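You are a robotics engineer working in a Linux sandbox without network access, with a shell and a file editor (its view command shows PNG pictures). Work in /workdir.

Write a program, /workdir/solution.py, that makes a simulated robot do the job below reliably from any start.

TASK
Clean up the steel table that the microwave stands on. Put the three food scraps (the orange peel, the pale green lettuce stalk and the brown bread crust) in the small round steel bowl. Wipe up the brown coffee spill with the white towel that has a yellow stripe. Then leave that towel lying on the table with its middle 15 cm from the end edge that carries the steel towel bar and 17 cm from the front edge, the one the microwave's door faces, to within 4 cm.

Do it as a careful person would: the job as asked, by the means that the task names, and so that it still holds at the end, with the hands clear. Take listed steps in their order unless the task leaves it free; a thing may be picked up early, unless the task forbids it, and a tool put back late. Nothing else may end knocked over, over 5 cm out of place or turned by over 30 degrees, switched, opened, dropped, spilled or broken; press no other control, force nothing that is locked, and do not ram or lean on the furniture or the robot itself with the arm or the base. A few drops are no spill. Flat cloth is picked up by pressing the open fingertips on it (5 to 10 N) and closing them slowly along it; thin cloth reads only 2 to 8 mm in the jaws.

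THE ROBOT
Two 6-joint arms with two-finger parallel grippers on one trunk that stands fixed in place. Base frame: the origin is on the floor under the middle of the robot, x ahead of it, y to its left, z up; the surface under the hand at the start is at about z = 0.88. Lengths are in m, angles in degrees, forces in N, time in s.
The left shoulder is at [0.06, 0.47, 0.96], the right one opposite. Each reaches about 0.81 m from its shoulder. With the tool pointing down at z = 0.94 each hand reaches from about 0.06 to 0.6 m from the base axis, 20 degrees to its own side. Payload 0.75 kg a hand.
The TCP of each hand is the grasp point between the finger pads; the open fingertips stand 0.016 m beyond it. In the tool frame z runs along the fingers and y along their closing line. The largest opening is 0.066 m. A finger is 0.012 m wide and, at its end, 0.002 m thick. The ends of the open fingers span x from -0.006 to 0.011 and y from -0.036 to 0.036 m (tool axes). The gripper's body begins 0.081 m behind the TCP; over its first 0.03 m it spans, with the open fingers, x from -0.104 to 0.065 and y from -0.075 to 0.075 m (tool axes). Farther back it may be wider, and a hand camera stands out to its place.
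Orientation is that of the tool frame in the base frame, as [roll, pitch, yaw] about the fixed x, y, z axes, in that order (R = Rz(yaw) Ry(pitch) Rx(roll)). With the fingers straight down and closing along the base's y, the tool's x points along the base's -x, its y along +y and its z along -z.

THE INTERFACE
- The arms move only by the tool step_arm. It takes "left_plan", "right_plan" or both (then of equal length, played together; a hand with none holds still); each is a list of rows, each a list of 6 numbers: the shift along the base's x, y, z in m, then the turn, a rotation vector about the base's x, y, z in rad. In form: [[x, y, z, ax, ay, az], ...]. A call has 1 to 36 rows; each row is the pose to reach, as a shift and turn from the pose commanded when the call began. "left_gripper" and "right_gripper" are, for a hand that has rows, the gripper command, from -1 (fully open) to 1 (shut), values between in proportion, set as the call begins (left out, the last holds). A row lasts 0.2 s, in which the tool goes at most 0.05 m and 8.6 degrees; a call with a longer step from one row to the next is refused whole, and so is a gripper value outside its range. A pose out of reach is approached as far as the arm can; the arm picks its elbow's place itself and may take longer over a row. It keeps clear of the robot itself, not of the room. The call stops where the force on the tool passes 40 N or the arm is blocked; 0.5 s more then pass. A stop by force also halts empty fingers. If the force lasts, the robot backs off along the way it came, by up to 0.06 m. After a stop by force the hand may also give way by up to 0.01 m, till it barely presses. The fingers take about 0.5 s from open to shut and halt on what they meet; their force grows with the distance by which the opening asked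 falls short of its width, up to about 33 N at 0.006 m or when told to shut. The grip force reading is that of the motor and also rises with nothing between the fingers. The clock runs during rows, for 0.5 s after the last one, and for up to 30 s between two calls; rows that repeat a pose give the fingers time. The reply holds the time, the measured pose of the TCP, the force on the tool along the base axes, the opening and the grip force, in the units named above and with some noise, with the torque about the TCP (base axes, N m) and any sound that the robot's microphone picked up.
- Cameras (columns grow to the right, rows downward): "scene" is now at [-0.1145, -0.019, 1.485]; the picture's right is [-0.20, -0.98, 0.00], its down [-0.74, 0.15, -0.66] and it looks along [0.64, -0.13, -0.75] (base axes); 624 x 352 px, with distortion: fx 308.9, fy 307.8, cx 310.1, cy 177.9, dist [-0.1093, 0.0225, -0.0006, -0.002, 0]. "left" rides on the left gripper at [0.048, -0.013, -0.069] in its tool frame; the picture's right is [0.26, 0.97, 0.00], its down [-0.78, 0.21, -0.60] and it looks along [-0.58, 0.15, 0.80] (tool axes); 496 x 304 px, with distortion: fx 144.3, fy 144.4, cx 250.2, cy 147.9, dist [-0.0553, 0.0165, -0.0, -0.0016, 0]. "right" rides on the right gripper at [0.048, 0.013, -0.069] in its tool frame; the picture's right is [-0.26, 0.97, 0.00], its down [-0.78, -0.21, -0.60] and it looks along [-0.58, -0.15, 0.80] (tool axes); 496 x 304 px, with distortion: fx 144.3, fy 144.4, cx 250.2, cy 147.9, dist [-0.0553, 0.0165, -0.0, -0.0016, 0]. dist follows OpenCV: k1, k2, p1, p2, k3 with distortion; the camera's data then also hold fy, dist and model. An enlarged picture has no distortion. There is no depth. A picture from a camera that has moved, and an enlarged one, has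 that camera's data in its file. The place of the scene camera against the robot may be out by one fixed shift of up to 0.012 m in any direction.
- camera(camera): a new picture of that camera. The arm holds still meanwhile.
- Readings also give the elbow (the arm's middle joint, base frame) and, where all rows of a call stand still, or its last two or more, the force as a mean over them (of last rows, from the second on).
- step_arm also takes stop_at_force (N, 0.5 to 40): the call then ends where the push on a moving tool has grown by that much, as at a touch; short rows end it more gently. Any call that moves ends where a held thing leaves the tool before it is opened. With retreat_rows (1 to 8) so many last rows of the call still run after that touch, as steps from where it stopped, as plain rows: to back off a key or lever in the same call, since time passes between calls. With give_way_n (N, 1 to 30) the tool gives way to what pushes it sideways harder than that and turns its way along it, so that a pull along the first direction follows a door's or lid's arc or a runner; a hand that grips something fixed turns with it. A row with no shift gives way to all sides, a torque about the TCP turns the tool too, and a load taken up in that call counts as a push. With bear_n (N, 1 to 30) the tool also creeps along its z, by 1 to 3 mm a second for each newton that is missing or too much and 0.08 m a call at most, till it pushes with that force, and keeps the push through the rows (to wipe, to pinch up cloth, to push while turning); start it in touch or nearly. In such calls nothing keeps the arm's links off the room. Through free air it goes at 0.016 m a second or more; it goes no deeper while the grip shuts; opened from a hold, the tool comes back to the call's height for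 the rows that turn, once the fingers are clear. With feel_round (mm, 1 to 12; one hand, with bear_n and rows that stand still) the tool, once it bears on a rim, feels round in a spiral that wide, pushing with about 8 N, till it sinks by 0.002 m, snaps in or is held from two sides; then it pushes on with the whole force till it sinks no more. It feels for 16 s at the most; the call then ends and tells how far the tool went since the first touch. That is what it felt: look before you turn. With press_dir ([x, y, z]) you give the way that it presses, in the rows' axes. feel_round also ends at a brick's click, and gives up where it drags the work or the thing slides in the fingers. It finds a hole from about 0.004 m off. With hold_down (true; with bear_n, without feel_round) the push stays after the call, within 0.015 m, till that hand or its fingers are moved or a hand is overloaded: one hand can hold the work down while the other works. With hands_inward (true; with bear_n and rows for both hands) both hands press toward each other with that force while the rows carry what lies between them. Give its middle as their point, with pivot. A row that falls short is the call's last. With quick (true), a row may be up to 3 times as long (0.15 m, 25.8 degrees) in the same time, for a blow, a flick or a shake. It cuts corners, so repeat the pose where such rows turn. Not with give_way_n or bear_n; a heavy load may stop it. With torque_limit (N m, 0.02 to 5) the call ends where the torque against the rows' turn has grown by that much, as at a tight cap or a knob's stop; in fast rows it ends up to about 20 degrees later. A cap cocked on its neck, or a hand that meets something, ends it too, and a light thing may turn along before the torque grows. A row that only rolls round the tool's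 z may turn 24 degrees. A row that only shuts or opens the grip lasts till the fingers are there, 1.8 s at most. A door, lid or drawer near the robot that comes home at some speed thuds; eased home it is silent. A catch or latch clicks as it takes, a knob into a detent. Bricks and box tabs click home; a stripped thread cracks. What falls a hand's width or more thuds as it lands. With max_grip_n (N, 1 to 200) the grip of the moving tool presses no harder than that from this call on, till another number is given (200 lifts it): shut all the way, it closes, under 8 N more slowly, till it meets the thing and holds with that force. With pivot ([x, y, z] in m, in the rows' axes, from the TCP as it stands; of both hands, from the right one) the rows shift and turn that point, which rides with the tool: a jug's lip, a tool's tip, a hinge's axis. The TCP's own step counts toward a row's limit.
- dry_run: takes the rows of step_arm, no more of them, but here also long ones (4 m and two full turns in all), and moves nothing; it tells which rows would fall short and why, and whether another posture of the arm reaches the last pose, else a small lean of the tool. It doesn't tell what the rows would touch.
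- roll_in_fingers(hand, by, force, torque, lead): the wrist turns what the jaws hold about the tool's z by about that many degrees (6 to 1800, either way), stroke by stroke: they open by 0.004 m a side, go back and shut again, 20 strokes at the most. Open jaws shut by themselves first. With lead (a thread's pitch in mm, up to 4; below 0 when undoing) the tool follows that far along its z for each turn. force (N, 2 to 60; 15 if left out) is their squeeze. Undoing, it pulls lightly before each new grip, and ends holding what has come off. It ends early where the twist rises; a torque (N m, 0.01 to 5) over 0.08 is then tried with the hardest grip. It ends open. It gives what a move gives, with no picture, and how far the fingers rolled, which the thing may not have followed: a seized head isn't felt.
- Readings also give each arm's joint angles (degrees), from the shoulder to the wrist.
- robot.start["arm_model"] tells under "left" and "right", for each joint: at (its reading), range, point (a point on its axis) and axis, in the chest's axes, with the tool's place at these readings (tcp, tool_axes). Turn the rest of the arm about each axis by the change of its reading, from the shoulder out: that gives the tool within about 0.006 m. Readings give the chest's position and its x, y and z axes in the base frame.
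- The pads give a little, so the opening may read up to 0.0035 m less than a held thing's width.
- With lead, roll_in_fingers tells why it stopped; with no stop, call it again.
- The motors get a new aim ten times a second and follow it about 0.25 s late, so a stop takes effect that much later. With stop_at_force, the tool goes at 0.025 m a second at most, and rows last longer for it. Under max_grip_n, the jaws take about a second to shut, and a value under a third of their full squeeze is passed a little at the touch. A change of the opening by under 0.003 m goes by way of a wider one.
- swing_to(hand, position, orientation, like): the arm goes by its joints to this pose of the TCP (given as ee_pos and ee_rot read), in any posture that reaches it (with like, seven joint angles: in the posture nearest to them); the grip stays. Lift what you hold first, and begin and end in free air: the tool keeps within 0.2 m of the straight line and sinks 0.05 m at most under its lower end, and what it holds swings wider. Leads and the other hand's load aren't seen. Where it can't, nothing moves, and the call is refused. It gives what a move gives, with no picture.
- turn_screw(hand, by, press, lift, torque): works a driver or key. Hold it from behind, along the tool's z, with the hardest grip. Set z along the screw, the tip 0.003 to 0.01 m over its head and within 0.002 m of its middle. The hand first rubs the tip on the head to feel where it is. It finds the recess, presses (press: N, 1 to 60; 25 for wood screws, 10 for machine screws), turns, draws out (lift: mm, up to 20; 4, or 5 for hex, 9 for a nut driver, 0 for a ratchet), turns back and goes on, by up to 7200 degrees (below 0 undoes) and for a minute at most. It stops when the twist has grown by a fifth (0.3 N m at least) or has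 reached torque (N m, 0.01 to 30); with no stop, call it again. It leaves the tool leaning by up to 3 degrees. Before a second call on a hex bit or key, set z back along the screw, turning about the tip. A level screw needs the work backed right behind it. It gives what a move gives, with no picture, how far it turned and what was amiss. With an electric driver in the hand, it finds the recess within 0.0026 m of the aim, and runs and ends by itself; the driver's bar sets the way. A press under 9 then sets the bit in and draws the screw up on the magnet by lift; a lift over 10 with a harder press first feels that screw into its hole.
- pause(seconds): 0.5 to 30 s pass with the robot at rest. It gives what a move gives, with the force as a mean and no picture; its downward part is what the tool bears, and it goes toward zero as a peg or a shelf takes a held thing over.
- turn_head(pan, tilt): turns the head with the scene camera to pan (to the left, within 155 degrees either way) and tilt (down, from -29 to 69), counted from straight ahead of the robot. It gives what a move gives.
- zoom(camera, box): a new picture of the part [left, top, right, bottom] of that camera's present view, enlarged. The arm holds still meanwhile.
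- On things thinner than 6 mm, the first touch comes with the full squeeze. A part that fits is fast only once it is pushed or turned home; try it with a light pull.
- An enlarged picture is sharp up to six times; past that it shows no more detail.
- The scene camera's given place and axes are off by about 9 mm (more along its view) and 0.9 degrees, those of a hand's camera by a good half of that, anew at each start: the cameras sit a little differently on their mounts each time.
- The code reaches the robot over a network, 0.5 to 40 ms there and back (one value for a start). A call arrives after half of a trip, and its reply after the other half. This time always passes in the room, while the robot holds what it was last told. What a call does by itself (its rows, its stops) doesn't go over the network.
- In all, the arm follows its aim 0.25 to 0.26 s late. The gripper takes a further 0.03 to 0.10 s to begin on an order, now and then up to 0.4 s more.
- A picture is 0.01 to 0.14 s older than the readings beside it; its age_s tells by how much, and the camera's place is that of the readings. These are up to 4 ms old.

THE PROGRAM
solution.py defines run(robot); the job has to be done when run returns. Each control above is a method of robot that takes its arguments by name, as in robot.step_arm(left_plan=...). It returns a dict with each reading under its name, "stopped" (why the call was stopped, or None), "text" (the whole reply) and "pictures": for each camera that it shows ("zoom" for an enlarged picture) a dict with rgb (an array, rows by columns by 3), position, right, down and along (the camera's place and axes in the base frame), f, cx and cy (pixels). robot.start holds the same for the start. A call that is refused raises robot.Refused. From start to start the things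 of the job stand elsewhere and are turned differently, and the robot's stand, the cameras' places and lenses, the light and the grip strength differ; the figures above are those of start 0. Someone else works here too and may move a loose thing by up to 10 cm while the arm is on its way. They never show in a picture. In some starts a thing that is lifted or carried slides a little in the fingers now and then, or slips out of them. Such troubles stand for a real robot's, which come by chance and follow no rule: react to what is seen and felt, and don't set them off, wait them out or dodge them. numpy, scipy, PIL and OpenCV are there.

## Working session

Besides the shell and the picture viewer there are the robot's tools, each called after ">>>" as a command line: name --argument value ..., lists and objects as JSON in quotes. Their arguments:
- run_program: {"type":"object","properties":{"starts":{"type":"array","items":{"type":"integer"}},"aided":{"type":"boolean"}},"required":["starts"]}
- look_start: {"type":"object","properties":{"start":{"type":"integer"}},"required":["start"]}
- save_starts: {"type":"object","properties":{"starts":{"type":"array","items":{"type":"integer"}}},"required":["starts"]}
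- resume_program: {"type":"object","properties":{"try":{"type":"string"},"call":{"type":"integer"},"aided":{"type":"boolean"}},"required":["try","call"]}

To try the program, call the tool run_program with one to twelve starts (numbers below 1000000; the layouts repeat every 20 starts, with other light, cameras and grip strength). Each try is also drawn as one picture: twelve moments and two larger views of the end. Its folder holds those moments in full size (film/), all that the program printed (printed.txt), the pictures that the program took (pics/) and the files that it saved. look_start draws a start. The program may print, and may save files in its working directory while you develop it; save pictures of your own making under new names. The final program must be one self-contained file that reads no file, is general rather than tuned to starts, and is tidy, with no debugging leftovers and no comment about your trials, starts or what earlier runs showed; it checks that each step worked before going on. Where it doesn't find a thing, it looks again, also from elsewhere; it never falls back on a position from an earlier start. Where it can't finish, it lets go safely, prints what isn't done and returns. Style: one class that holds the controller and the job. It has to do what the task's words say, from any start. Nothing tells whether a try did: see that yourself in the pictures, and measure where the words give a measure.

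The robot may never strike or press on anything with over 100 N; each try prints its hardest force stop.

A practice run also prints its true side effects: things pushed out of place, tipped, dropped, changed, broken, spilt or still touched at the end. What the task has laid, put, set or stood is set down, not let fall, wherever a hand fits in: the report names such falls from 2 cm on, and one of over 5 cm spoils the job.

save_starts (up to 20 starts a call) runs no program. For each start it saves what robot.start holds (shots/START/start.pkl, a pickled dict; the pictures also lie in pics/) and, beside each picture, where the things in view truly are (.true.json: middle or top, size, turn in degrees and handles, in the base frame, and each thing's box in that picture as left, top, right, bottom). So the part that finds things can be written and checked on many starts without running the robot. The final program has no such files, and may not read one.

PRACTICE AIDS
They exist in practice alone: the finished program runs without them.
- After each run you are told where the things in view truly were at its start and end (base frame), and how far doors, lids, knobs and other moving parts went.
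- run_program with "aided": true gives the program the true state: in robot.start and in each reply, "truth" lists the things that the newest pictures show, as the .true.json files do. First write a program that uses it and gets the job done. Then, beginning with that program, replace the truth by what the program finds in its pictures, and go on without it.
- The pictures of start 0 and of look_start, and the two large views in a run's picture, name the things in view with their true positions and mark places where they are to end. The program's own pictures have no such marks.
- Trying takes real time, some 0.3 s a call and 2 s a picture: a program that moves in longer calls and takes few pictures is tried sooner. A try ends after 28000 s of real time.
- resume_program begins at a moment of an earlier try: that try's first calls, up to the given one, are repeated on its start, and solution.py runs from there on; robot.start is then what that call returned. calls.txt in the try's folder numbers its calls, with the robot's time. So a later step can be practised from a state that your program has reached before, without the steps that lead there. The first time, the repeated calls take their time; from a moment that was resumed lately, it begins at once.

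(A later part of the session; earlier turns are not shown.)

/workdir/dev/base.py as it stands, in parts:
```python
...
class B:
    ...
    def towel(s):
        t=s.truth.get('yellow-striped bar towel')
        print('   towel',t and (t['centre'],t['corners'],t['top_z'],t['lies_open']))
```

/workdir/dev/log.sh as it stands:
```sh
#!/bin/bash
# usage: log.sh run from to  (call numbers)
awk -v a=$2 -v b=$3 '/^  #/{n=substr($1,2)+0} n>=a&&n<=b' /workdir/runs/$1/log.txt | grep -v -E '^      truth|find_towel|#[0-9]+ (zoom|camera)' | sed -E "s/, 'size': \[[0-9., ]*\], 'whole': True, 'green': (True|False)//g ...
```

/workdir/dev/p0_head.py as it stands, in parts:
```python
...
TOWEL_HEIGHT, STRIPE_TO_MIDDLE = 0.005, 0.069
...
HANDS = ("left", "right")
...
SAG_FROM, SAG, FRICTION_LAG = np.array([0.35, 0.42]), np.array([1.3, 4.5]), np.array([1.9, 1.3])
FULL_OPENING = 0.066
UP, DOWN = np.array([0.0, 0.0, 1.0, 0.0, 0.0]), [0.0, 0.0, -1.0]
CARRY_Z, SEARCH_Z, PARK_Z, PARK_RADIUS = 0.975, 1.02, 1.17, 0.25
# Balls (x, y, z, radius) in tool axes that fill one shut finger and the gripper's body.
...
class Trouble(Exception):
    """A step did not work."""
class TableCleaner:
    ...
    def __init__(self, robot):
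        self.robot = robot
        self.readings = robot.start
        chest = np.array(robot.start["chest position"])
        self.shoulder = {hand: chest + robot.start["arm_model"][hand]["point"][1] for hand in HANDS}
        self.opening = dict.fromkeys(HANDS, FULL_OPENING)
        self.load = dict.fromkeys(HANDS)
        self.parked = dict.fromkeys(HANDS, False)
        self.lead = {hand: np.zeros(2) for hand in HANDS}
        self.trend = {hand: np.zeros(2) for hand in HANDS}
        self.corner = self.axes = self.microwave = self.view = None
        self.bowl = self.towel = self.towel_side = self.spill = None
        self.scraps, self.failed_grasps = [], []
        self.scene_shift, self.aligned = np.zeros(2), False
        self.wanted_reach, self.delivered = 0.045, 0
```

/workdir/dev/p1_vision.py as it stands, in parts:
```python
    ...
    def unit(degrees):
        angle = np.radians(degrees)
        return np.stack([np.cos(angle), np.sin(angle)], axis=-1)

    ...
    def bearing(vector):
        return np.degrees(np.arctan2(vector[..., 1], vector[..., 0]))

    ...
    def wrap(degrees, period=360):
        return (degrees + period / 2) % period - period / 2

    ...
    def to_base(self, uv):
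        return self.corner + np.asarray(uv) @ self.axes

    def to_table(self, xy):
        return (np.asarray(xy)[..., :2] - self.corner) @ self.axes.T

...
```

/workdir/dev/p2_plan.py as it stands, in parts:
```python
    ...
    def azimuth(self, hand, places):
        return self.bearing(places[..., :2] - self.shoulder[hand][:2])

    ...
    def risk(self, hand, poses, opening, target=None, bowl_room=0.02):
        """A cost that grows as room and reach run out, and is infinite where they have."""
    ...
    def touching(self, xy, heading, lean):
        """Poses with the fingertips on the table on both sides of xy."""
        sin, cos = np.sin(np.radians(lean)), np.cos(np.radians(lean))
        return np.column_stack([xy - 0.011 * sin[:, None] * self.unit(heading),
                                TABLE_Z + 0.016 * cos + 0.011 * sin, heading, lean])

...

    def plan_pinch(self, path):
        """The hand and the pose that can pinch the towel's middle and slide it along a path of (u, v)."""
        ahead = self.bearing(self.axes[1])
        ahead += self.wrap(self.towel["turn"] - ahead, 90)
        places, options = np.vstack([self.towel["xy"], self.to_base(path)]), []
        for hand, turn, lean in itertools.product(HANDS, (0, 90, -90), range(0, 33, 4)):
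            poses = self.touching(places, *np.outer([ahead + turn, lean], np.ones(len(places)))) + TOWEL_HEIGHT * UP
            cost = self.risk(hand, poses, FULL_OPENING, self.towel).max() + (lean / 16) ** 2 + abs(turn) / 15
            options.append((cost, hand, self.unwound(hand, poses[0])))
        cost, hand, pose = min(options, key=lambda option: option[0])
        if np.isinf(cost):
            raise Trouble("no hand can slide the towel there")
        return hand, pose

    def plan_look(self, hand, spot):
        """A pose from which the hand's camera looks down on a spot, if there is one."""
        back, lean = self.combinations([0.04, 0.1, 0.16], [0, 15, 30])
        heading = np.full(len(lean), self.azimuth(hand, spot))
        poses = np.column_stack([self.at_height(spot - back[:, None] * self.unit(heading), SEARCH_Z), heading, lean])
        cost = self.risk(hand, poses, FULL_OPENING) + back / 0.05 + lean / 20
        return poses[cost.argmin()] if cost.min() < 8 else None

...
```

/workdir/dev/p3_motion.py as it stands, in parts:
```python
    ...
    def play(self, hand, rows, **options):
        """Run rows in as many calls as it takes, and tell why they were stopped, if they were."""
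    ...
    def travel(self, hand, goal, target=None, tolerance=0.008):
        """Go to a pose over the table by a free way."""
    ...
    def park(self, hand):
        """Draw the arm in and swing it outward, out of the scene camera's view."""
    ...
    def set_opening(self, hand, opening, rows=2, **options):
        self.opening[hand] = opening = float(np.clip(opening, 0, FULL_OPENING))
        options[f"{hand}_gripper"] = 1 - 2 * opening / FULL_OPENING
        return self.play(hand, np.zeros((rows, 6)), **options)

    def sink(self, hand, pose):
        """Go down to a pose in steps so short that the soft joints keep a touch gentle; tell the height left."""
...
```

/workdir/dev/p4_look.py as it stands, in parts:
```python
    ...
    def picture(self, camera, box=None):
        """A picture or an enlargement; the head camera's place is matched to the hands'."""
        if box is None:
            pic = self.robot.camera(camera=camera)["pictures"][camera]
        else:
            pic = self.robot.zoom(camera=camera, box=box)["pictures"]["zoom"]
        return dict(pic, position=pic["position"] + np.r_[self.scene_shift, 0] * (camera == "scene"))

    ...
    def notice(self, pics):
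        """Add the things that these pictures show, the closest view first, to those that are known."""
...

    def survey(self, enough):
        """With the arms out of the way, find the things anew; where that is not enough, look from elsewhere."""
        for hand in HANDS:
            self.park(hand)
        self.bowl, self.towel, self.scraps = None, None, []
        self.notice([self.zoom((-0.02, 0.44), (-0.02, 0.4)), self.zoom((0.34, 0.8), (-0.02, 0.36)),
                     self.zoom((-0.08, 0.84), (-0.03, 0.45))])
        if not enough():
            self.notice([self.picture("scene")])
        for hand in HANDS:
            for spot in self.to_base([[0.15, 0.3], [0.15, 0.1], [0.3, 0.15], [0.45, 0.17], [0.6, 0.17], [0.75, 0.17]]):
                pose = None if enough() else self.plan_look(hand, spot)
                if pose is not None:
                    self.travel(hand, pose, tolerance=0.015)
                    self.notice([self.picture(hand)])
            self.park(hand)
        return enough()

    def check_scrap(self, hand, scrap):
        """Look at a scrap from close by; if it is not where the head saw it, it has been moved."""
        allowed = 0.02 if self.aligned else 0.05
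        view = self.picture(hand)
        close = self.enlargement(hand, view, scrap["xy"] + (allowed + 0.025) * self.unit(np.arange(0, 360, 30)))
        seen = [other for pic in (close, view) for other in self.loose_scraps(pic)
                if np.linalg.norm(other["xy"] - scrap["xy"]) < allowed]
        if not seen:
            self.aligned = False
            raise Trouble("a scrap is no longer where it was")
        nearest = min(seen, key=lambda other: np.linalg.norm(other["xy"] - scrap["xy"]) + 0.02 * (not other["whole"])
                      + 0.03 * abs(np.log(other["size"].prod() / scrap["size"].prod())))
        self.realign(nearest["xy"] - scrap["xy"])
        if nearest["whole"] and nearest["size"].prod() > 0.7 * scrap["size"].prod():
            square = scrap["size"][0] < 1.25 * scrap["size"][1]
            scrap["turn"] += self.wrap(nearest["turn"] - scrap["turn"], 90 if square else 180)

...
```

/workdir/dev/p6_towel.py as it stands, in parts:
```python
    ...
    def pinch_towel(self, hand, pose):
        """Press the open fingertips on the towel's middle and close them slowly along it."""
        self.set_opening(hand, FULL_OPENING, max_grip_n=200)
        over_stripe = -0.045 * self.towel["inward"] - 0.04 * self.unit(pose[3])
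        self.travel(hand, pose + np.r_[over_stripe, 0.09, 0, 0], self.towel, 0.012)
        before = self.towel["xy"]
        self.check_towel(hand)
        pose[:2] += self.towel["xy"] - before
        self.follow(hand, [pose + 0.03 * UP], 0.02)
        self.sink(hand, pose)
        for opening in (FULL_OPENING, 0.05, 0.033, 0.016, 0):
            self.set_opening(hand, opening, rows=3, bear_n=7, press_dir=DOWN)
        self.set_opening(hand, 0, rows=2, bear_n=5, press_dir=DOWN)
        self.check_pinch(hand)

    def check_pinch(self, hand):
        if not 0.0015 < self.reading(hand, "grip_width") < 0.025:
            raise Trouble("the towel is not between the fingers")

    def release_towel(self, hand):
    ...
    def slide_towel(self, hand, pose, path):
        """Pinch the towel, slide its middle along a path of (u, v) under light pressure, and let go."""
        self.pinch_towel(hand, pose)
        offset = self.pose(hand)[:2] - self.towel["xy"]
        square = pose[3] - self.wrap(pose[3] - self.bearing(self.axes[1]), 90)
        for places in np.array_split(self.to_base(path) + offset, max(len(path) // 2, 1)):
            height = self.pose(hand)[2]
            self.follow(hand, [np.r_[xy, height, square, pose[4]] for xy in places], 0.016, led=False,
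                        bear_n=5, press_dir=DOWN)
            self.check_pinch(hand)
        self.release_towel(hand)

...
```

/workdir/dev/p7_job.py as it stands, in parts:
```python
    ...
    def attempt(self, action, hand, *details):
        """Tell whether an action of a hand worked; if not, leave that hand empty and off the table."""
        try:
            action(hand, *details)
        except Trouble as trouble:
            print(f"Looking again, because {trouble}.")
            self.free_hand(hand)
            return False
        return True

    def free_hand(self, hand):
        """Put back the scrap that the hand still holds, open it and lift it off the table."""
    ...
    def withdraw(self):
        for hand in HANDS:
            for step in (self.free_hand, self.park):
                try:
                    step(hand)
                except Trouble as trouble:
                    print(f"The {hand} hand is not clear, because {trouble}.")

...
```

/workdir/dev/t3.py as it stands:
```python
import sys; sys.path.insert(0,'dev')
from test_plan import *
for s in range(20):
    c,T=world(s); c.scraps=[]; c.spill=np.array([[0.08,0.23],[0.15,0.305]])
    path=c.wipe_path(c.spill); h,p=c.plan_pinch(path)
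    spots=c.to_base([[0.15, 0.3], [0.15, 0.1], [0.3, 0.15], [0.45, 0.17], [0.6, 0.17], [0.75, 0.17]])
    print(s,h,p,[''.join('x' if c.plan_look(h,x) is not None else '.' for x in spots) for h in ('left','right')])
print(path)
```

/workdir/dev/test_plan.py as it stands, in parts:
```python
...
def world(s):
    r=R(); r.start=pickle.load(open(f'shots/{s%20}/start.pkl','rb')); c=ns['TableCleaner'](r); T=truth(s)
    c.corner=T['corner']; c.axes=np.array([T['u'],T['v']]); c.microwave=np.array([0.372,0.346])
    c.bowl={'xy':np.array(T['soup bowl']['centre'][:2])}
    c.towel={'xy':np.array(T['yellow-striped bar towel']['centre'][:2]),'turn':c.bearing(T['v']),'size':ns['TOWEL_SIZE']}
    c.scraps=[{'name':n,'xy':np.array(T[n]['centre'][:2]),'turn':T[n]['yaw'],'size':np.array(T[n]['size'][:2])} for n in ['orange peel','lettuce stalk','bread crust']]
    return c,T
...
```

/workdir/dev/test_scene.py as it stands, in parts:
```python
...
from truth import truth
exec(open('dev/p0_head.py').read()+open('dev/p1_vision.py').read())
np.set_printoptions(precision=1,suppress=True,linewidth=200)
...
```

```bash
cd /workdir && for d in runs/016_*; do echo $d; cat $d/printed.txt | head -12; done; cat dev/test_plan.py | head -40
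```

```text
runs/016_start0
base roll -0.1>1.2>1.5 M -0.06>-0.13 z 0.9005 w 0.0023 g 12.2
fine roll -0.7>1.1>3.5 M 0.30>-0.29 z 0.9072 w 0.0 g 20.9
roll+3 roll 1.7>3.1>3.4 M -0.29>-0.78 z 0.9005 w 0.0023 g 14.3
roll-3 roll -2.4>-1.7>-1.0 M 0.28>-0.29 z 0.9110 w 0.0 g 10.3
10N roll 0.0>1.2>3.1 M 0.12>-0.07 z 0.8999 w 0.0023 g 12.8
slow roll -0.2>0.7>0.8 M 0.25>-0.06 z 0.9007 w 0.002 g 32.8
5N roll 0.2>0.6>0.5 M 0.24>-0.66 z 0.9013 w 0.0035 g 32.7
turn roll 0.1>-0.1>-0.3 M -0.17>-0.18 z 0.9012 w 0.0043 g 33.6
real 1075 sim 189.3
runs/016_start1
base roll -0.0>0.1>0.8 M -0.04>-0.14 z 0.8998 w 0.0072 g 22.4
fine roll -0.1>0.1>0.4 M 0.10>0.06 z 0.9000 w 0.0081 g 30.4
roll+3 roll 2.8>3.1>3.3 M -0.17>-0.51 z 0.9013 w 0.0 g 14.6
roll-3 roll -2.9>-2.6>-2.7 M 0.16>0.32 z 0.9017 w 0.0 g 23.9
10N roll -0.0>0.2>0.3 M 0.17>0.40 z 0.8999 w 0.0069 g 19.6
slow roll 0.0>0.0>0.0 M 0.20>0.43 z 0.9001 w 0.0078 g 29.4
5N roll 0.0>0.1>0.5 M 0.10>0.09 z 0.9000 w 0.0087 g 25.5
turn roll 0.0>-0.8>-1.9 M -0.10>0.05 z 0.9000 w 0.0063 g 21.1
real 966 sim 172.6
runs/016_start17
base roll -0.1>0.5>1.0 M 0.13>-0.74 z 0.9014 w 0.0 g 17.5
fine roll -0.4>0.9>1.8 M 0.35>-0.38 z 0.9111 w 0.0 g 12.0
roll+3 roll 2.0>2.6>3.7 M -0.65>-0.83 z 0.9025 w 0.0 g 18.1
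roll-3 roll -2.6>-2.2>-1.5 M 0.42>-0.40 z 0.9064 w 0.0144 g 21.4
10N roll -0.4>0.6>2.7 M 0.39>-1.02 z 0.9015 w 0.0019 g 15.6
slow roll -0.5>0.2>1.0 M 0.40>-0.38 z 0.9071 w 0.0 g 5.7
5N roll -0.1>0.5>0.9 M -0.28>-0.49 z 0.9014 w 0.0026 g 15.1
turn roll -0.0>0.1>0.0 M -0.08>0.28 z 0.9023 w 0.0067 g 5.2
real 899 sim 186.3
runs/016_start5
base roll -0.0>0.8>1.2 M 0.39>-0.17 z 0.8990 w 0.0 g 9.8
fine roll -0.4>1.0>2.8 M 0.35>-0.41 z 0.9083 w 0.0 g 18.2
roll+3 roll 1.2>2.9>5.9 M -0.37>-0.66 z 0.8989 w 0.0083 g 5.5
roll-3 roll -1.2>-0.5>0.2 M 0.40>-0.36 z 0.9078 w 0.0042 g 31.1
10N roll 0.1>1.1>3.7 M 0.06>-0.11 z 0.8985 w 0.0053 g 19.4
slow roll -0.6>1.0>1.9 M 0.38>-0.37 z 0.9103 w 0.0061 g 22.1
5N roll -0.0>0.8>0.9 M 0.34>-0.18 z 0.8991 w 0.0074 g 21.9
turn roll 0.0>-0.1>-0.3 M -0.09>-0.25 z 0.8993 w 0.0078 g 4.3
real 978 sim 189.5
import sys,time; sys.path.insert(0,'dev')
from util import *; from truth import truth
ns=cleaner(); UP=ns['UP']
np.set_printoptions(precision=3,suppress=True,linewidth=200)
class R: pass
def world(s):
    r=R(); r.start=pickle.load(open(f'shots/{s%20}/start.pkl','rb')); c=ns['TableCleaner'](r); T=truth(s)
    c.corner=T['corner']; c.axes=np.array([T['u'],T['v']]); c.microwave=np.array([0.372,0.346])
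    c.bowl={'xy':np.array(T['soup bowl']['centre'][:2])}
    c.towel={'xy':np.array(T['yellow-striped bar towel']['centre'][:2]),'turn':c.bearing(T['v']),'size':ns['TOWEL_SIZE']}
    c.scraps=[{'name':n,'xy':np.array(T[n]['centre'][:2]),'turn':T[n]['yaw'],'size':np.array(T[n]['size'][:2])} for n in ['orange peel','lettuce stalk','bread crust']]
    return c,T
if __name__=='__main__':
  for s in range(20):
    c,T=world(s); t=time.time(); print('start',s)
    for sc in c.scraps:
        line=f"   {sc['name'][:3]}"
        for h in ('left','right'):
            cost,p,w=c.plan_grasp(h,sc)
            if p is None: line+=f' | {h[0]} --'; continue
            g=c.gaps(h,np.array([p,p+0.025*UP]),w,sc)
            dc,dp=c.plan_drop(h,c.load_shape(sc,p))
            line+=f" | {h[0]} {cost:.1f} rel{p[3]-c.azimuth(h,p):.0f} sk{c.wrap(p[3]-sc['turn'],90):.0f} L{p[4]:.0f} w{w*1e3:.0f} f{g['furniture'].min()*1e3:.0f} b{g['bowl'].min()*1e3:.0f} l{g['low'].min()*1e3:.0f} drop {dc:.1f}"+(f" L{dp[4]:.0f} z{dp[2]:.3f}" if np.isfinite(dc) else '')
        print(line)
    rc,rp=c.plan_relay('right','left'); print('   relay',round(rc,1),rp,c.to_table(rp),'t',round(time.time()-t,1))
```

```bash
cd /workdir && python3 - <<'E'
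import sys; sys.path.insert(0,'dev')
from test_plan import *
for s in range(20):
    c,T=world(s); c.scraps=[]
    out=[]
    for h in ('left','right'):
        az=c.azimuth(h,c.towel['xy']); d=np.linalg.norm(c.towel['xy']-c.shoulder[h][:2])
        d2=np.linalg.norm(c.to_base([0.115,0.34])-c.shoulder[h][:2])
        out.append(f"{h[0]} v-az {c.wrap(c.bearing(c.axes[1])-az):.0f} d {d:.2f}-{d2:.2f}")
    print(s,out)
E
```

```text
0 ['l v-az 17 d 0.77-0.98', 'r v-az -81 d 0.45-0.53']
1 ['l v-az 72 d 0.91-1.00', 'r v-az -14 d 0.30-0.51']
2 ['l v-az 72 d 0.91-1.00', 'r v-az -14 d 0.30-0.51']
3 ['l v-az 22 d 0.85-1.06', 'r v-az -70 d 0.36-0.49']
4 ['l v-az 68 d 0.88-0.99', 'r v-az -20 d 0.36-0.57']
5 ['l v-az 18 d 0.72-0.93', 'r v-az -87 d 0.44-0.51']
6 ['l v-az 69 d 0.82-0.92', 'r v-az -31 d 0.34-0.54']
7 ['l v-az 18 d 0.72-0.93', 'r v-az -87 d 0.44-0.51']
8 ['l v-az 72 d 0.91-1.00', 'r v-az -14 d 0.30-0.51']
9 ['l v-az 72 d 0.91-1.00', 'r v-az -14 d 0.30-0.51']
10 ['l v-az 18 d 0.72-0.93', 'r v-az -87 d 0.44-0.51']
11 ['l v-az 30 d 0.33-0.53', 'r v-az -70 d 0.82-0.93']
12 ['l v-az 68 d 0.88-0.99', 'r v-az -20 d 0.36-0.57']
13 ['l v-az 68 d 0.88-0.99', 'r v-az -20 d 0.36-0.57']
14 ['l v-az 69 d 0.82-0.92', 'r v-az -31 d 0.34-0.54']
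15 ['l v-az 20 d 0.79-1.00', 'r v-az -79 d 0.40-0.49']
16 ['l v-az 72 d 0.91-1.00', 'r v-az -14 d 0.30-0.51']
17 ['l v-az 17 d 0.77-0.98', 'r v-az -81 d 0.45-0.53']
18 ['l v-az 69 d 0.82-0.92', 'r v-az -31 d 0.34-0.54']
19 ['l v-az 69 d 0.82-0.92', 'r v-az -31 d 0.34-0.54']
```

```bash
cd /workdir && python3 - <<'E'
import re
def sub(path,a,b,n=1):
    s=open(path).read(); assert s.count(a)>=1,(path,a); open(path,'w').write(s.replace(a,b) if n==0 else s.replace(a,b,n))
s=open('dev/p2_plan.py').read()
i=s.index('    def plan_pinch'); j=s.index('    def plan_look')
s=s[:i]+'''    def plan_pinch(self, path):
        """The hand and the pose that can pinch the towel's middle and slide it along a path of (u, v).

        The fingers close across the arm's plane, where its sag leaves both tips equally low."""
        places, options = np.vstack([self.towel["xy"], self.to_base(path)]), []
        for hand, twist, lean in itertools.product(HANDS, range(-40, 41, 4), range(0, 33, 4)):
            heading = self.azimuth(hand, self.towel["xy"]) + twist
            poses = self.touching(places, *np.outer([heading, lean], np.ones(len(places)))) + TOWEL_HEIGHT * UP
            cost = (self.risk(hand, poses, FULL_OPENING, self.towel).max() + (lean / 16) ** 2 + (twist / 20) ** 2
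                    + (self.wrap(heading - self.towel["turn"], 90) / 20) ** 2)
            options.append((cost, hand, poses[0]))
        cost, hand, pose = min(options, key=lambda option: option[0])
        if np.isinf(cost):
            raise Trouble("no hand can slide the towel there")
        return hand, pose

'''+s[j:]
open('dev/p2_plan.py','w').write(s)

sub('dev/p6_towel.py','''        self.sink(hand, pose)
        for opening in (FULL_OPENING, 0.05, 0.033, 0.016, 0):
            self.set_opening(hand, opening, rows=3, bear_n=7, press_dir=DOWN)
        self.set_opening(hand, 0, rows=2, bear_n=5, press_dir=DOWN)
        self.check_pinch(hand)
''','''        self.sink(hand, pose)
        roll = np.radians(PINCH_ROLLS[self.failed_pinches % len(PINCH_ROLLS)])
        if roll:
            self.play(hand, np.r_[0, 0, 0, roll * self.unit(pose[3]), 0][None])
        self.failed_pinches += 1
        for opening in (FULL_OPENING, 0.05, 0.033, 0.016, 0, 0):
            self.set_opening(hand, opening, rows=3, bear_n=5.5, press_dir=DOWN)
        self.check_pinch(hand)
        self.failed_pinches -= 1
''')
sub('dev/p6_towel.py','''        square = pose[3] - self.wrap(pose[3] - self.bearing(self.axes[1]), 90)
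''','''        square = pose[3] - self.wrap(self.towel["turn"] - self.bearing(self.axes[1]), 90)
''')
sub('dev/p0_head.py','''FULL_OPENING = 0.066
''','''FULL_OPENING = 0.066
PINCH_ROLLS = (0, -2, 2, 0, -4, 4)
''')
sub('dev/p0_head.py','''        self.scraps, self.failed_grasps = [], []
''','''        self.scraps, self.failed_grasps, self.unseen = [], [], []
''')
sub('dev/p0_head.py','''self.wanted_reach, self.delivered = 0.045, 0''','''self.wanted_reach, self.delivered, self.failed_pinches = 0.045, 0, 0''')
sub('dev/p4_look.py','''        if not seen:
            self.aligned = False
            raise Trouble("a scrap is no longer where it was")
''','''        if not seen:
            place = self.to_table(scrap["xy"])
            if sum(np.linalg.norm(place - other) < 0.01 for other in self.unseen) > 1:
                return
            self.unseen.append(place)
            self.aligned = False
            raise Trouble("a scrap is no longer where it was")
''')
sub('dev/p4_look.py','''        """Look at a scrap from close by; if it is not where the head saw it, it has been moved."""
''','''        """Look at a scrap from close by. If it is not there, it has been moved, unless the head has insisted twice."""
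''')
sub('dev/p4_look.py','''        for hand in HANDS:
            self.park(hand)
        self.bowl,''','''        for hand in HANDS:
            self.insist(self.park, hand)
        self.bowl,''')
sub('dev/p4_look.py','''                    self.travel(hand, pose, tolerance=0.015)
                    self.notice([self.picture(hand)])
            self.park(hand)
''','''                    self.attempt(self.look_from, hand, pose)
            self.insist(self.park, hand)
''')
sub('dev/p4_look.py','''    def survey(self, enough):''','''    def look_from(self, hand, pose):
        self.travel(hand, pose, tolerance=0.015)
        self.notice([self.picture(hand)])

    def survey(self, enough):''')
sub('dev/p7_job.py','''            self.free_hand(hand)
            return False
        return True
''','''            self.insist(self.free_hand, hand)
            return False
        return True

    def insist(self, action, hand):
        """Do something that the job cannot go on without; if it is stopped, try again from higher up."""
        for _ in range(2):
            try:
                return action(hand)
            except Trouble as trouble:
                print(f"Trying again, because {trouble}.")
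                self.play(hand, np.array([[0, 0, 0.012, 0, 0, 0], [0, 0, 0.024, 0, 0, 0]]))
        return action(hand)
''')
sub('dev/p7_job.py','''                    step(hand)
                except Trouble as trouble:
                    print(f"The {hand} hand''','''                    self.insist(step, hand)
                except Trouble as trouble:
                    print(f"The {hand} hand''')
sub('dev/p7_job.py','''            for hand in HANDS:
                self.park(hand)
''','''            for hand in HANDS:
                self.insist(self.park, hand)
''')
E
dev/build.sh && python3 dev/t3.py | cut -c1-90
```

```text
1231 solution.py
0 right [ 0.424 -0.208  0.902 39.689  4.   ] ['.xx...', 'xxx...']
1 right [ 0.348 -0.397  0.901  6.219  0.   ] ['..xxxx', 'xxxxxx']
2 right [ 0.348 -0.397  0.901  6.209  0.   ] ['..xxxx', 'xxxxxx']
3 right [ 0.39  -0.314  0.901 33.294  0.   ] ['......', 'xxxx..']
4 right [ 0.396 -0.347  0.903  8.012 12.   ] ['..xxxx', 'xxxxx.']
5 right [ 0.39  -0.173  0.901 41.969  0.   ] ['.xxxx.', 'xxxx..']
6 right [ 0.347 -0.297  0.902 14.978  4.   ] ['.xxxxx', 'xxxxx.']
7 right [ 0.39  -0.173  0.901 41.979  0.   ] ['.xxxx.', 'xxxx..']
8 right [ 0.348 -0.397  0.901  6.167  0.   ] ['..xxxx', 'xxxxxx']
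9 right [ 0.348 -0.397  0.901  6.233  0.   ] ['..xxxx', 'xxxxxx']
10 right [ 0.39  -0.173  0.901 42.005  0.   ] ['.xxxx.', 'xxxx..']
11 left [  0.348   0.303   0.901 -14.138   0.   ] ['xxxxxx', '......']
12 right [ 0.396 -0.347  0.903 11.976 12.   ] ['..xxxx', 'xxxxx.']
13 right [ 0.396 -0.347  0.903 11.997 12.   ] ['..xxxx', 'xxxxx.']
14 right [ 0.347 -0.297  0.902 14.99   4.   ] ['.xxxxx', 'xxxxx.']
15 right [ 0.39  -0.244  0.901 38.393  0.   ] ['.xx...', 'xxxx..']
16 right [ 0.348 -0.397  0.901  6.265  0.   ] ['..xxxx', 'xxxxxx']
17 right [ 0.424 -0.208  0.902 39.656  4.   ] ['.xx...', 'xxx...']
18 right [ 0.347 -0.297  0.902 14.978  4.   ] ['.xxxxx', 'xxxxx.']
19 right [ 0.347 -0.297  0.902 14.993  4.   ] ['.xxxxx', 'xxxxx.']
[[0.115 0.185]
 [0.115 0.34 ]
 [0.13  0.185]
 [0.13  0.34 ]
 [0.1   0.185]
 [0.1   0.34 ]
 [0.122 0.185]
 [0.122 0.34 ]
 [0.107 0.185]
 [0.107 0.34 ]
 [0.13  0.185]
 [0.13  0.34 ]
 [0.1   0.185]
 [0.1   0.34 ]
 [0.115 0.185]
 [0.115 0.34 ]
 [0.115 0.185]
 [0.115 0.115]]
```

>>> run_program --starts '[100,104,118,111]' --aided true

```text
start 100: the program ran to its end; ended at 506 s after 333 calls; force stops 0; side effects: none; picture: runs/017_start100/film.png
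truly, at the start (base frame, m): orange peel middle [0.47, -0.028, 0.887], turned 31.0 degrees; soup bowl middle [0.718, 0.151, 0.906], turned 8.0 degrees; lettuce stalk middle [0.639, -0.181, 0.888], turned -2.0 degrees; bread crust middle [0.602, -0.088, 0.889], turned -134.0 degrees; yellow-striped bar towel middle [0.425, -0.208, 0.884], its own corners [[0.415, -0.094, 0.881], [0.409, -0.098, 0.883], [0.414, -0.102, 0.884], [0.42, -0.104, 0.885]], 26% lying open
truly, at the end (base frame, m): orange peel middle [0.721, 0.159, 0.894], turned 64.0 degrees; soup bowl middle [0.717, 0.157, 0.906], turned 3.0 degrees; lettuce stalk middle [0.713, 0.159, 0.909], turned 157.0 degrees; bread crust middle [0.72, 0.154, 0.926], turned -30.0 degrees; yellow-striped bar towel middle [0.498, -0.199, 0.887], its own corners [[0.485, -0.084, 0.881], [0.479, -0.088, 0.882], [0.494, -0.095, 0.884], [0.515, -0.111, 0.885]], 26% lying open; microwave table top [0.833, -0.182, 0.88], turned -135.0 degrees
truly, parts that move: microwave time dial turns from 0 (shut) to 330 (open) degrees: 0 at the start, 0 to 0 on the way, 0 at the end; microwave start button slides from 0 (shut) to 2 (open) mm: -0 at the start, -0 to -0 on the way, -0 at the end; microwave stop button slides from 0 (shut) to 2 (open) mm: -0 at the start, -0 to -0 on the way, -0 at the end; microwave door turns from 0 (shut) to 100 (open) degrees: 0 at the start, 0 to 0 on the way, 0 at the end; microwave turntable turns from 0 (shut) to 90 (open) degrees: 0 at the start, 0 to 0 on the way, 0 at the end
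Looking again, because the fingers touched something above the table.
Looking again, because the fingers touched something above the table.
Looking again, because the fingers touched something above the table.
Done: putting the scraps in the bowl.
Looking again, because the towel is no longer where it was.
Looking again, because the towel is no longer where it was.
Done: wiping up the spill.
Looking again, because the towel is no longer where it was.
Done: laying the towel in its place.
real 1889 sim 505.7 calls 333

start 104: the program ran to its end; ended at 291 s after 185 calls; force stops 0; side effects: none; picture: runs/017_start104/film.png
truly, at the start (base frame, m): orange peel middle [0.347, -0.177, 0.887], turned 83.0 degrees; soup bowl middle [0.42, 0.23, 0.906], turned -176.0 degrees; lettuce stalk middle [0.414, 0.069, 0.888], turned -132.0 degrees; bread crust middle [0.502, -0.074, 0.889], turned -49.0 degrees; yellow-striped bar towel middle [0.398, -0.347, 0.884], its own corners [[0.31, -0.273, 0.881], [0.309, -0.28, 0.883], [0.315, -0.28, 0.884], [0.321, -0.276, 0.885]], 26% lying open; oil bottle lid middle [0.48, 0.58, 1.083], turned -90.0 degrees; hot sauce bottle lid middle [0.55, 0.48, 1.083], turned -90.0 degrees; oil bottle middle [0.48, 0.58, 0.984], turned -90.0 degrees; hot sauce bottle middle [0.55, 0.48, 0.984], turned -90.0 degrees; microwave time dial middle [0.613, -0.088, 1.037], turned to 0.0 degrees (shut 0.0, open 330.0); dip cup middle [0.42, 0.75, 0.898], turned -90.0 degrees; microwave start button middle [0.622, -0.11, 0.929], slid to -0.0 (shut 0.0, open 0.002); microwave door middle [0.638, 0.156, 1.031], turned to 0.0 degrees (shut 0.0, open 100.0); microwave stop button middle [0.622, -0.066, 0.929], slid to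 -0.0 (shut 0.0, open 0.002); dip cup middle [0.42, 0.85, 0.898], turned -90.0 degrees
truly, at the end (base frame, m): orange peel middle [0.423, 0.251, 0.913], turned 136.0 degrees; soup bowl middle [0.422, 0.235, 0.906], turned -167.0 degrees; lettuce stalk middle [0.435, 0.247, 0.899], turned -26.0 degrees; bread crust middle [0.414, 0.22, 0.899], turned -26.0 degrees; yellow-striped bar towel middle [0.441, -0.297, 0.884], its own corners [[0.371, -0.209, 0.881], [0.371, -0.214, 0.883], [0.376, -0.213, 0.884], [0.383, -0.206, 0.885]], 27% lying open; oil bottle lid middle [0.48, 0.58, 1.083], turned -90.0 degrees; oil bottle middle [0.48, 0.58, 0.984], turned -90.0 degrees
truly, parts that move: microwave time dial turns from 0 (shut) to 330 (open) degrees: 0 at the start, 0 to 0 on the way, 0 at the end; microwave start button slides from 0 (shut) to 2 (open) mm: -0 at the start, -0 to -0 on the way, -0 at the end; microwave door turns from 0 (shut) to 100 (open) degrees: 0 at the start, 0 to 0 on the way, 0 at the end; microwave stop button slides from 0 (shut) to 2 (open) mm: -0 at the start, -0 to -0 on the way, -0 at the end; microwave turntable turns from 0 (shut) to 90 (open) degrees: 0 at the start, 0 to 0 on the way, 0 at the end
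Done: putting the scraps in the bowl.
Done: wiping up the spill.
Done: laying the towel in its place.
real 1116 sim 290.8 calls 185

start 118: the program ran to its end; ended at 605 s after 340 calls; force stops 8, the hardest at 52 N; side effects: none; picture: runs/017_start118/film.png
truly, at the start (base frame, m): orange peel middle [0.322, -0.192, 0.887], turned 24.0 degrees; soup bowl middle [0.4, 0.09, 0.906], turned 85.0 degrees; lettuce stalk middle [0.406, -0.179, 0.888], turned -43.0 degrees; bread crust middle [0.539, 0.063, 0.889], turned 55.0 degrees; yellow-striped bar towel middle [0.348, -0.297, 0.884], its own corners [[0.26, -0.223, 0.881], [0.259, -0.23, 0.883], [0.265, -0.23, 0.884], [0.27, -0.226, 0.885]], 26% lying open; hot sauce bottle lid middle [0.5, 0.53, 1.083], turned -90.0 degrees; oil bottle lid middle [0.43, 0.63, 1.083], turned -90.0 degrees; hot sauce bottle middle [0.5, 0.53, 0.984], turned -90.0 degrees; oil bottle middle [0.43, 0.63, 0.984], turned -90.0 degrees; microwave door middle [0.588, 0.206, 1.031], turned to 0.0 degrees (shut 0.0, open 100.0); microwave time dial middle [0.563, -0.039, 1.037], turned to 0.0 degrees (shut 0.0, open 330.0); dip cup middle [0.37, 0.8, 0.898], turned -90.0 degrees; microwave start button middle [0.572, -0.061, 0.929], slid to -0.0 (shut 0.0, open 0.002); microwave stop button middle [0.572, -0.017, 0.929], slid to -0.0 (shut 0.0, open 0.002)
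truly, at the end (base frame, m): orange peel middle [0.404, 0.086, 0.901], turned 147.0 degrees; soup bowl middle [0.407, 0.096, 0.906], turned 83.0 degrees; lettuce stalk middle [0.42, 0.115, 0.899], turned -36.0 degrees; bread crust middle [0.539, 0.063, 0.889], turned 55.0 degrees; yellow-striped bar towel middle [0.407, -0.261, 0.884], its own corners [[0.311, -0.196, 0.881], [0.311, -0.204, 0.882], [0.312, -0.216, 0.884], [0.335, -0.198, 0.885]], 26% lying open; microwave table top [0.618, 0.01, 0.88], turned -90.0 degrees; oil bottle lid middle [0.43, 0.63, 1.083], turned -90.0 degrees; oil bottle middle [0.43, 0.63, 0.984], turned -90.0 degrees; dip cup middle [0.37, 0.8, 0.898], turned -90.0 degrees; hot sauce bottle lid middle [0.5, 0.53, 1.083], turned -90.0 degrees; dip cup middle [0.37, 0.9, 0.898], turned -90.0 degrees; hot sauce bottle middle [0.5, 0.53, 0.984], turned -90.0 degrees
truly, parts that move: microwave door turns from 0 (shut) to 100 (open) degrees: 0 at the start, 0 to 0 on the way, -0 at the end; microwave time dial turns from 0 (shut) to 330 (open) degrees: 0 at the start, 0 to 0 on the way, 0 at the end; microwave start button slides from 0 (shut) to 2 (open) mm: -0 at the start, -0 to -0 on the way, -0 at the end; microwave stop button slides from 0 (shut) to 2 (open) mm: -0 at the start, -0 to -0 on the way, -0 at the end; microwave turntable turns from 0 (shut) to 90 (open) degrees: 0 at the start, 0 to 0 on the way, 0 at the end
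Looking again, because a scrap is no longer where it was.
Looking again, because a scrap is no longer where it was.
Looking again, because the fingers touched something above the table.
Looking again, because the scrap touched something above the bowl.
Looking again, because a scrap is no longer where it was.
Looking again, because the left hand was stopped (stopped in row 6 (left hand): the force on the tool passed its limit at 40 N (the readings are from after the stop); the commanded pose is now the measured one).
Looking again, because the left hand was stopped (stopped in row 5 (left hand): the force on the tool passed its limit at 49 N (the readings are from after the stop); the commanded pose is now the measured one).
Looking again, because a scrap is no longer where it was.
Looking again, because the left hand was stopped (stopped in row 6 (left hand): the force on the tool passed its limit at 43 N (the readings are from after the stop); the commanded pose is now the measured one).
Looking again, because the left hand was stopped (stopped in row 5 (left hand): the force on the tool passed its limit at 52 N (the readings are from after the stop); the commanded pose is now the measured one).
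Looking again, because the left hand was stopped (stopped in row 5 (left hand): the force on the tool passed its limit at 50 N (the readings are from after the stop); the commanded pose is now the measured one).
Looking again, because the left hand was stopped (stopped in row 5 (left hand): the force on the tool passed its limit at 41 N (the readings are from after the stop); the commanded pose is now the measured one).
Looking again, because the left hand was stopped (stopped in row 5 (left hand): the force on the tool passed its limit at 43 N (the readings are from after the stop); the commanded pose is now the measured one).
Looking again, because the left hand was stopped (stopped in row 5 (left hand): the force on the tool passed its limit at 49 N (the readings are from after the stop); the commanded pose is now the measured one).
Not done: putting the scraps in the bowl, because a scrap is still on the table.
Looking again, because the towel is not between the fingers.
Done: wiping up the spill.
Done: laying the towel in its place.
real 2138 sim 604.5 calls 340

start 111: the program ran to its end; ended at 709 s after 528 calls; force stops 5, the hardest at 56 N; side effects: microwave timer was changed; picture: runs/017_start111/film.png
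truly, at the start (base frame, m): orange peel middle [0.265, 0.458, 0.887], turned 117.0 degrees; soup bowl middle [0.345, 0.6, 0.906], turned -55.0 degrees; lettuce stalk middle [0.48, 0.421, 0.888], turned -69.0 degrees; bread crust middle [0.526, 0.568, 0.889], turned -102.0 degrees; yellow-striped bar towel middle [0.348, 0.303, 0.884], its own corners [[0.26, 0.377, 0.881], [0.259, 0.37, 0.883], [0.265, 0.37, 0.884], [0.271, 0.374, 0.885]], 26% lying open; microwave time dial middle [0.563, 0.561, 1.037], turned to 0.0 degrees (shut 0.0, open 330.0)
truly, at the end (base frame, m): orange peel middle [0.336, 0.611, 0.894], turned -143.0 degrees; soup bowl middle [0.341, 0.604, 0.906], turned -51.0 degrees; lettuce stalk middle [0.349, 0.583, 0.9], turned 36.0 degrees; bread crust middle [0.332, 0.587, 0.915], turned -74.0 degrees; yellow-striped bar towel middle [0.329, 0.324, 0.884], its own corners [[0.233, 0.385, 0.881], [0.233, 0.379, 0.883], [0.239, 0.381, 0.885], [0.243, 0.383, 0.885]], 28% lying open; microwave table top [0.618, 0.61, 0.88], turned -90.0 degrees; microwave time dial middle [0.563, 0.561, 1.037], turned to 30.5 degrees (shut 0.0, open 330.0)
truly, parts that move: microwave time dial turns from 0 (shut) to 330 (open) degrees: 0 at the start, 0 to 30.5 on the way, 30.5 at the end; microwave start button slides from 0 (shut) to 2 (open) mm: -0 at the start, -0 to -0 on the way, -0 at the end; microwave stop button slides from 0 (shut) to 2 (open) mm: -0 at the start, -0 to -0 on the way, -0 at the end; microwave door turns from 0 (shut) to 100 (open) degrees: 0 at the start, 0 to 0 on the way, 0 at the end; microwave turntable turns from 0 (shut) to 90 (open) degrees: 0 at the start, 0 to 0 on the way, 0 at the end
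Looking again, because a scrap is no longer where it was.
Looking again, because the left hand was stopped (stopped in row 5 (left hand): the force on the tool passed its limit at 56 N (the readings are from after the stop); the commanded pose is now the measured one).
Looking again, because the left hand was stopped (stopped in row 5 (left hand): the force on the tool passed its limit at 42 N (the readings are from after the stop); the commanded pose is now the measured one).
Looking again, because the left hand was stopped (stopped in row 1 (left hand): the force on the tool passed its limit at 40 N (the readings are from after the stop); the commanded pose is now the measured one).
Looking again, because the left hand was stopped (stopped in row 1 (left hand): the force on the tool passed its limit at 40 N (the readings are from after the stop); the commanded pose is now the measured one).
Looking again, because a scrap is no longer where it was.
Looking again, because the fingers touched something above the table.
Looking again, because the left hand was stopped (stopped in row 5 (left hand): the force on the tool passed its limit at 48 N (the readings are from after the stop); the commanded pose is now the measured one).
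Done: putting the scraps in the bowl.
Looking again, because the towel is not between the fingers.
Looking again, because the towel is not between the fingers.
Looking again, because the towel is not between the fingers.
Looking again, because the towel is not between the fingers.
Looking again, because the towel is not between the fingers.
Not done: wiping up the spill, because coffee is still on the table.
Looking again, because the towel is not between the fingers.
Looking again, because the towel is not between the fingers.
Looking again, because the towel is not between the fingers.
Looking again, because the towel is not between the fingers.
Looking again, because the towel is not between the fingers.
Looking again, because the towel is not between the fingers.
Not done: laying the towel in its place, because the towel is not in its place.
real 2601 sim 709.4 calls 528
```

```bash
cd /workdir && grep -n -E "TROUBLE|^sink|^choose|^plan_pinch" runs/017_start100/log.txt | sed -E "s/, 'size': \[[0-9., ]*\], 'whole': True, 'green': (True|False)//g" | cut -c1-170; dev/log.sh 017_start100 8 48 190
```

```text
21:choose_scrap [] -> [{'xy': [0.461, -0.0448], 'turn': 31.6433}, 'left', True] 
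42:sink ['left', [0.4676, -0.0277, 0.8994, -65.8694, 32.0]] -> 0.0117 
43:pick_up TROUBLE the fingers touched something above the table
57:choose_scrap [] -> [{'xy': [0.47, -0.0332], 'turn': 31.6433}, 'left', True] 
79:sink ['left', [0.4674, -0.0283, 0.8994, -63.159, 32.0]] -> 0.0067 
100:sink ['left', [0.7111, 0.1499, 0.909, -26.1971, 50.0]] -> 0.0153 
114:choose_scrap [] -> [{'xy': [0.6447, -0.188], 'turn': 177.4356}, 'right', False] 
134:sink ['right', [0.6323, -0.1809, 0.8994, 0.7669, 36.0]] -> 0.0083 
146:sink ['right', [0.4673, -0.0757, 0.8984, 105.0, 16.0]] -> 0.004 
161:choose_scrap [] -> [{'xy': [0.4612, -0.0799], 'turn': 110.5611}, 'left', True] 
183:sink ['left', [0.4605, -0.078, 0.8992, -67.9843, 44.0]] -> 0.0032 
205:sink ['left', [0.7027, 0.1554, 0.909, -26.1268, 50.0]] -> 0.0153 
219:choose_scrap [] -> [{'xy': [0.6061, -0.0974], 'turn': 137.3206}, 'right', False] 
240:sink ['right', [0.6029, -0.0924, 0.8993, 43.9019, 40.0]] -> 0.007 
251:sink ['right', [0.4728, -0.0758, 0.8984, 105.0, 16.0]] -> 0.0165 
266:choose_scrap [] -> [{'xy': [0.4777, -0.0814], 'turn': 109.63}, 'left', True] 
286:sink ['left', [0.4723, -0.0864, 0.8989, -68.5584, 48.0]] -> 0.0155 
287:pick_up TROUBLE the fingers touched something above the table
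301:choose_scrap [] -> [{'xy': [0.4752, -0.0941], 'turn': 110.0679}, 'left', True] 
323:sink ['left', [0.4728, -0.0851, 0.8989, -70.3454, 48.0]] -> 0.0322 
324:pick_up TROUBLE the fingers touched something above the table
337:choose_scrap [] -> [{'xy': [0.4756, -0.0927], 'turn': 109.63}, 'left', True] 
359:sink ['left', [0.473, -0.0849, 0.8992, -55.8622, 44.0]] -> 0.0023 
381:sink ['left', [0.7144, 0.1476, 0.915, -26.3728, 55.0]] -> 0.0181 
409:plan_pinch ['arr(18, 2)'] -> ['right', [0.426, -0.2269, 0.9017, 37.5694, 4.0]] 
416:check_towel TROUBLE the towel is no longer where it was
417:pinch_towel TROUBLE the towel is no longer where it was
429:plan_pinch ['arr(18, 2)'] -> ['right', [0.426, -0.2269, 0.9017, 37.5761, 4.0]] 
436:check_towel TROUBLE the towel is no longer where it was
437:pinch_towel TROUBLE the towel is no longer where it was
449:plan_pinch ['arr(18, 2)'] -> ['right', [0.4259, -0.227, 0.9017, 37.5763, 4.0]] 
463:sink ['right', [0.4564, -0.2476, 0.9017, 37.5763, 4.0]] -> 0.0028 
508:plan_pinch [[[0.15, 0.17]]] -> ['right', [0.4741, -0.2273, 0.901, 34.357, 0.0]] 
524:sink ['right', [0.4741, -0.2273, 0.901, 34.357, 0.0]] -> -0.0003 
547:plan_pinch [[[0.15, 0.17]]] -> ['right', [0.5028, -0.2484, 0.901, 42.5648, 0.0]] 
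562:sink ['right', [0.5028, -0.2484, 0.901, 42.5648, 0.0]] -> -0.0001 
585:plan_pinch [[[0.15, 0.17]]] -> ['right', [0.5272, -0.2274, 0.901, 39.4207, 0.0]] 
592:check_towel TROUBLE the towel is no longer where it was
593:pinch_towel TROUBLE the towel is no longer where it was
   find_bowl [0.7322, -0.0995] 0.48 -> [[0.7102, 0.1345], 0.8478]
survey ['fn'] -> [{[0.6358, -0.1994], 177.4356}, {[0.5995, -0.1059], 137.3206}, {[0.461, -0.0448], 31.6433}] [{[0.7102, 0.1345]}, {[0.4173, -0.2302], 134.9399, 'size': [0.18, 0.152], 'flat':
choose_scrap [] -> [{[0.461, -0.0448], 31.6433}, 'left', True] 
  #11 t21.3 l n2 d[0. 0. 0.] {'left_gripper': -1.0} [0.1428, 0.7042, 1.1751] [-178.9, -0.7, -110.2] F [-0.4, -4.4, -4.8] w 0.0659 0.0  
  #12 t29.1 l n36 d[ 265. -672. -154.]  [0.404, 0.0386, 1.0138] [179.4, 25.5, 122.8] F [-13.2, 15.6, -4.9] w 0.0659 0.1  
  #13 t30.0 l n2 d[ 38. -48. -29.]  [0.4427, -0.0095, 0.9803] [179.2, 31.0, 121.4] F [-15.3, 17.8, -4.0] w 0.0659 0.0  
travel ['left', [0.4413, -0.0128, 0.9844, -58.3567, 32.0], {[0.461, -0.0448], 31.6433}] 
check_scrap ['left', {[0.4733, -0.0361], 24.1306}] [0.0123, 0.0087]
  #16 t32.0 l n6 d[ 28. -21. -43.]  [0.472, -0.0325, 0.9376] [-179.6, 32.7, 114.5] F [-19.1, 20.7, -2.7] w 0.0659 0.1  
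check_scrap ['left', {[0.47, -0.0331], 25.3848}] [0.0089, 0.0117]
  #19 t33.1 l n2 d[-7.  8. 12.]  [0.4675, -0.0264, 0.9257] [-179.2, 31.2, 114.8] F [23.4, -24.4, -0.1] w 0.0659 0.1  
  #20 t33.9 l n1 d[  0.   0. -11.]  [0.468, -0.0245, 0.9165] [179.7, 31.4, 113.9] F [22.1, -22.7, -0.6] w 0.0659 0.1  
  #21 t34.7 l n1 d[ 0.  0. -7.]  [0.468, -0.0253, 0.9146] [179.7, 31.7, 114.0] F [20.4, -20.4, -0.3] w 0.0659 0.1  
  #22 t35.4 l n1 d[ 0.  0. -6.]  [0.4677, -0.0266, 0.9138] [179.8, 32.1, 114.2] F [16.0, -17.5, 1.1] w 0.0659 0.0  
  #23 t36.1 l n1 d[ 0.  0. 10.]  [0.4649, -0.024, 0.9111] [-179.7, 31.0, 114.2] F [-4.5, 4.4, -9.2] w 0.0659 0.1  
sink ['left', [0.4676, -0.0277, 0.8994, -65.8694, 32.0]] -> 0.0117 
pick_up TROUBLE the fingers touched something above the table
  #24 t37.2 l n3 d[ 1. -1. 31.]  [0.4676, -0.027, 0.9385] [179.9, 31.9, 113.9] F [-0.2, 0.0, -8.7] w 0.0659 0.0  
free_hand ['left'] 
  #25 t45.0 l n36 d[-269.  706.  199.]  [0.2021, 0.6787, 1.1739] [175.6, 2.6, -126.2] F [3.8, 6.0, 5.3] w 0.0659 0.0  
  #26 t46.1 l n3 d[-58.  30.   0.]  [0.1436, 0.7085, 1.1745] [175.7, 3.5, -111.2] F [0.2, -0.6, -2.9] w 0.0659 0.0  
   find_bowl [0.7412, -0.0878] 0.48 -> [[0.7192, 0.1462], 0.8508]
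survey ['fn'] -> [{[0.6448, -0.1877], 177.4356}, {[0.6084, -0.0942], 137.3206}, {[0.47, -0.0332], 31.6433}] [{[0.7192, 0.1462]}, {[0.4263, -0.2185], 134.9301, 'size': [0.18, 0.152], 'flat': 
choose_scrap [] -> [{[0.47, -0.0332], 31.6433}, 'left', True] 
  #30 t49.9 l n2 d[0. 0. 0.] {'left_gripper': -1.0} [0.1423, 0.7094, 1.1746] [175.7, 3.7, -110.9] F [1.9, 2.9, 2.7] w 0.0659 0.0  
  #31 t57.8 l n36 d[ 249. -640. -149.]  [0.3866, 0.071, 1.0208] [179.9, 22.8, 124.0] F [-11.8, 14.2, -5.5] w 0.0659 0.1  
  #32 t59.1 l n4 d[ 69. -83. -56.]  [0.4549, -0.0121, 0.964] [-179.9, 32.4, 121.9] F [-15.4, 18.0, -3.1] w 0.0659 0.1  
travel ['left', [0.4558, -0.0101, 0.9644, -58.3567, 32.0], {[0.47, -0.0332], 31.6433}] 
check_scrap ['left', {[0.4727, -0.0353], 26.841}] [0.0117, 0.0096]
  #35 t60.9 l n5 d[ 15. -18. -27.]  [0.471, -0.0307, 0.9351] [-179.8, 32.6, 117.0] F [-19.8, 21.6, -3.7] w 0.0659 0.0  
check_scrap ['left', {[0.47, -0.0335], 25.0885}] [0.009, 0.0114]
  #38 t61.8 l n1 d[ -3.   2. -11.]  [0.4699, -0.0293, 0.9218] [-179.8, 32.3, 117.1] F [9.9, -10.4, 4.0] w 0.0659 0.0  
  #39 t62.5 l n1 d[-2.  1. -9.]  [0.47, -0.0287, 0.9159] [179.9, 32.5, 117.0] F [8.6, -9.1, 4.4] w 0.0659 0.2  
  #40 t63.2 l n1 d[ 0.  0. -7.]  [0.4697, -0.028, 0.9106] [179.8, 32.6, 117.0] F [7.5, -7.2, 5.0] w 0.0659 0.1  
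  #41 t64.0 l n1 d[ 0.  0. -4.]  [0.4698, -0.0287, 0.9092] [179.7, 32.9, 116.9] F [5.7, -6.4, 6.1] w 0.0659 0.0  
  #42 t64.7 l n1 d[ 0.  0. -4.]  [0.47, -0.0289, 0.9077] [179.6, 33.1, 116.9] F [3.5, -4.2, 6.8] w 0.0659 0.0  
  #43 t65.4 l n1 d[0. 0. 8.]  [0.4672, -0.0279, 0.9061] [-179.5, 32.4, 117.0] F [-13.5, 14.1, -0.5] w 0.0659 0.0  
sink ['left', [0.4674, -0.0283, 0.8994, -63.159, 32.0]] -> 0.0067 
  #44 t68.5 l n7 d[0. 0. 0.] {'max_grip_n': 5, 'left_gripper': 1.0} [0.4676, -0.0282, 0.9064] [-179.2, 32.5, 117.2] F [-6.1, 6.4, 0.4] w 0.0492 3.6  
  #45 t69.6 l n3 d[ 2. -3. 50.]  [0.4673, -0.0294, 0.9273] [179.8, 32.2, 116.5] F [-1.1, 1.6, -8.7] w 0.0492 2.8  
  #46 t71.0 l n4 d[-15.  26.  24.]  [0.4546, -0.0081, 0.9612] [-179.7, 31.6, 116.9] F [18.3, -20.2, 0.5] w 0.0492 3.2  
pick_up ['left', {[0.47, -0.0335], 25.0885}] 
  #47 t74.5 l n13 d[217. 177.   7.]  [0.6727, 0.1685, 0.9879] [178.0, 50.5, 152.4] F [-15.6, 7.2, -0.3] w 0.0492 2.7  
travel ['left', [0.6662, 0.172, 0.98, -26.1971, 50.0]] 
   find_bowl [0.7192, 0.1459] 0.12 -> [[0.7192, 0.1439], 0.5621]
check_bowl [] -> True {[0.7192, 0.1459]}
```

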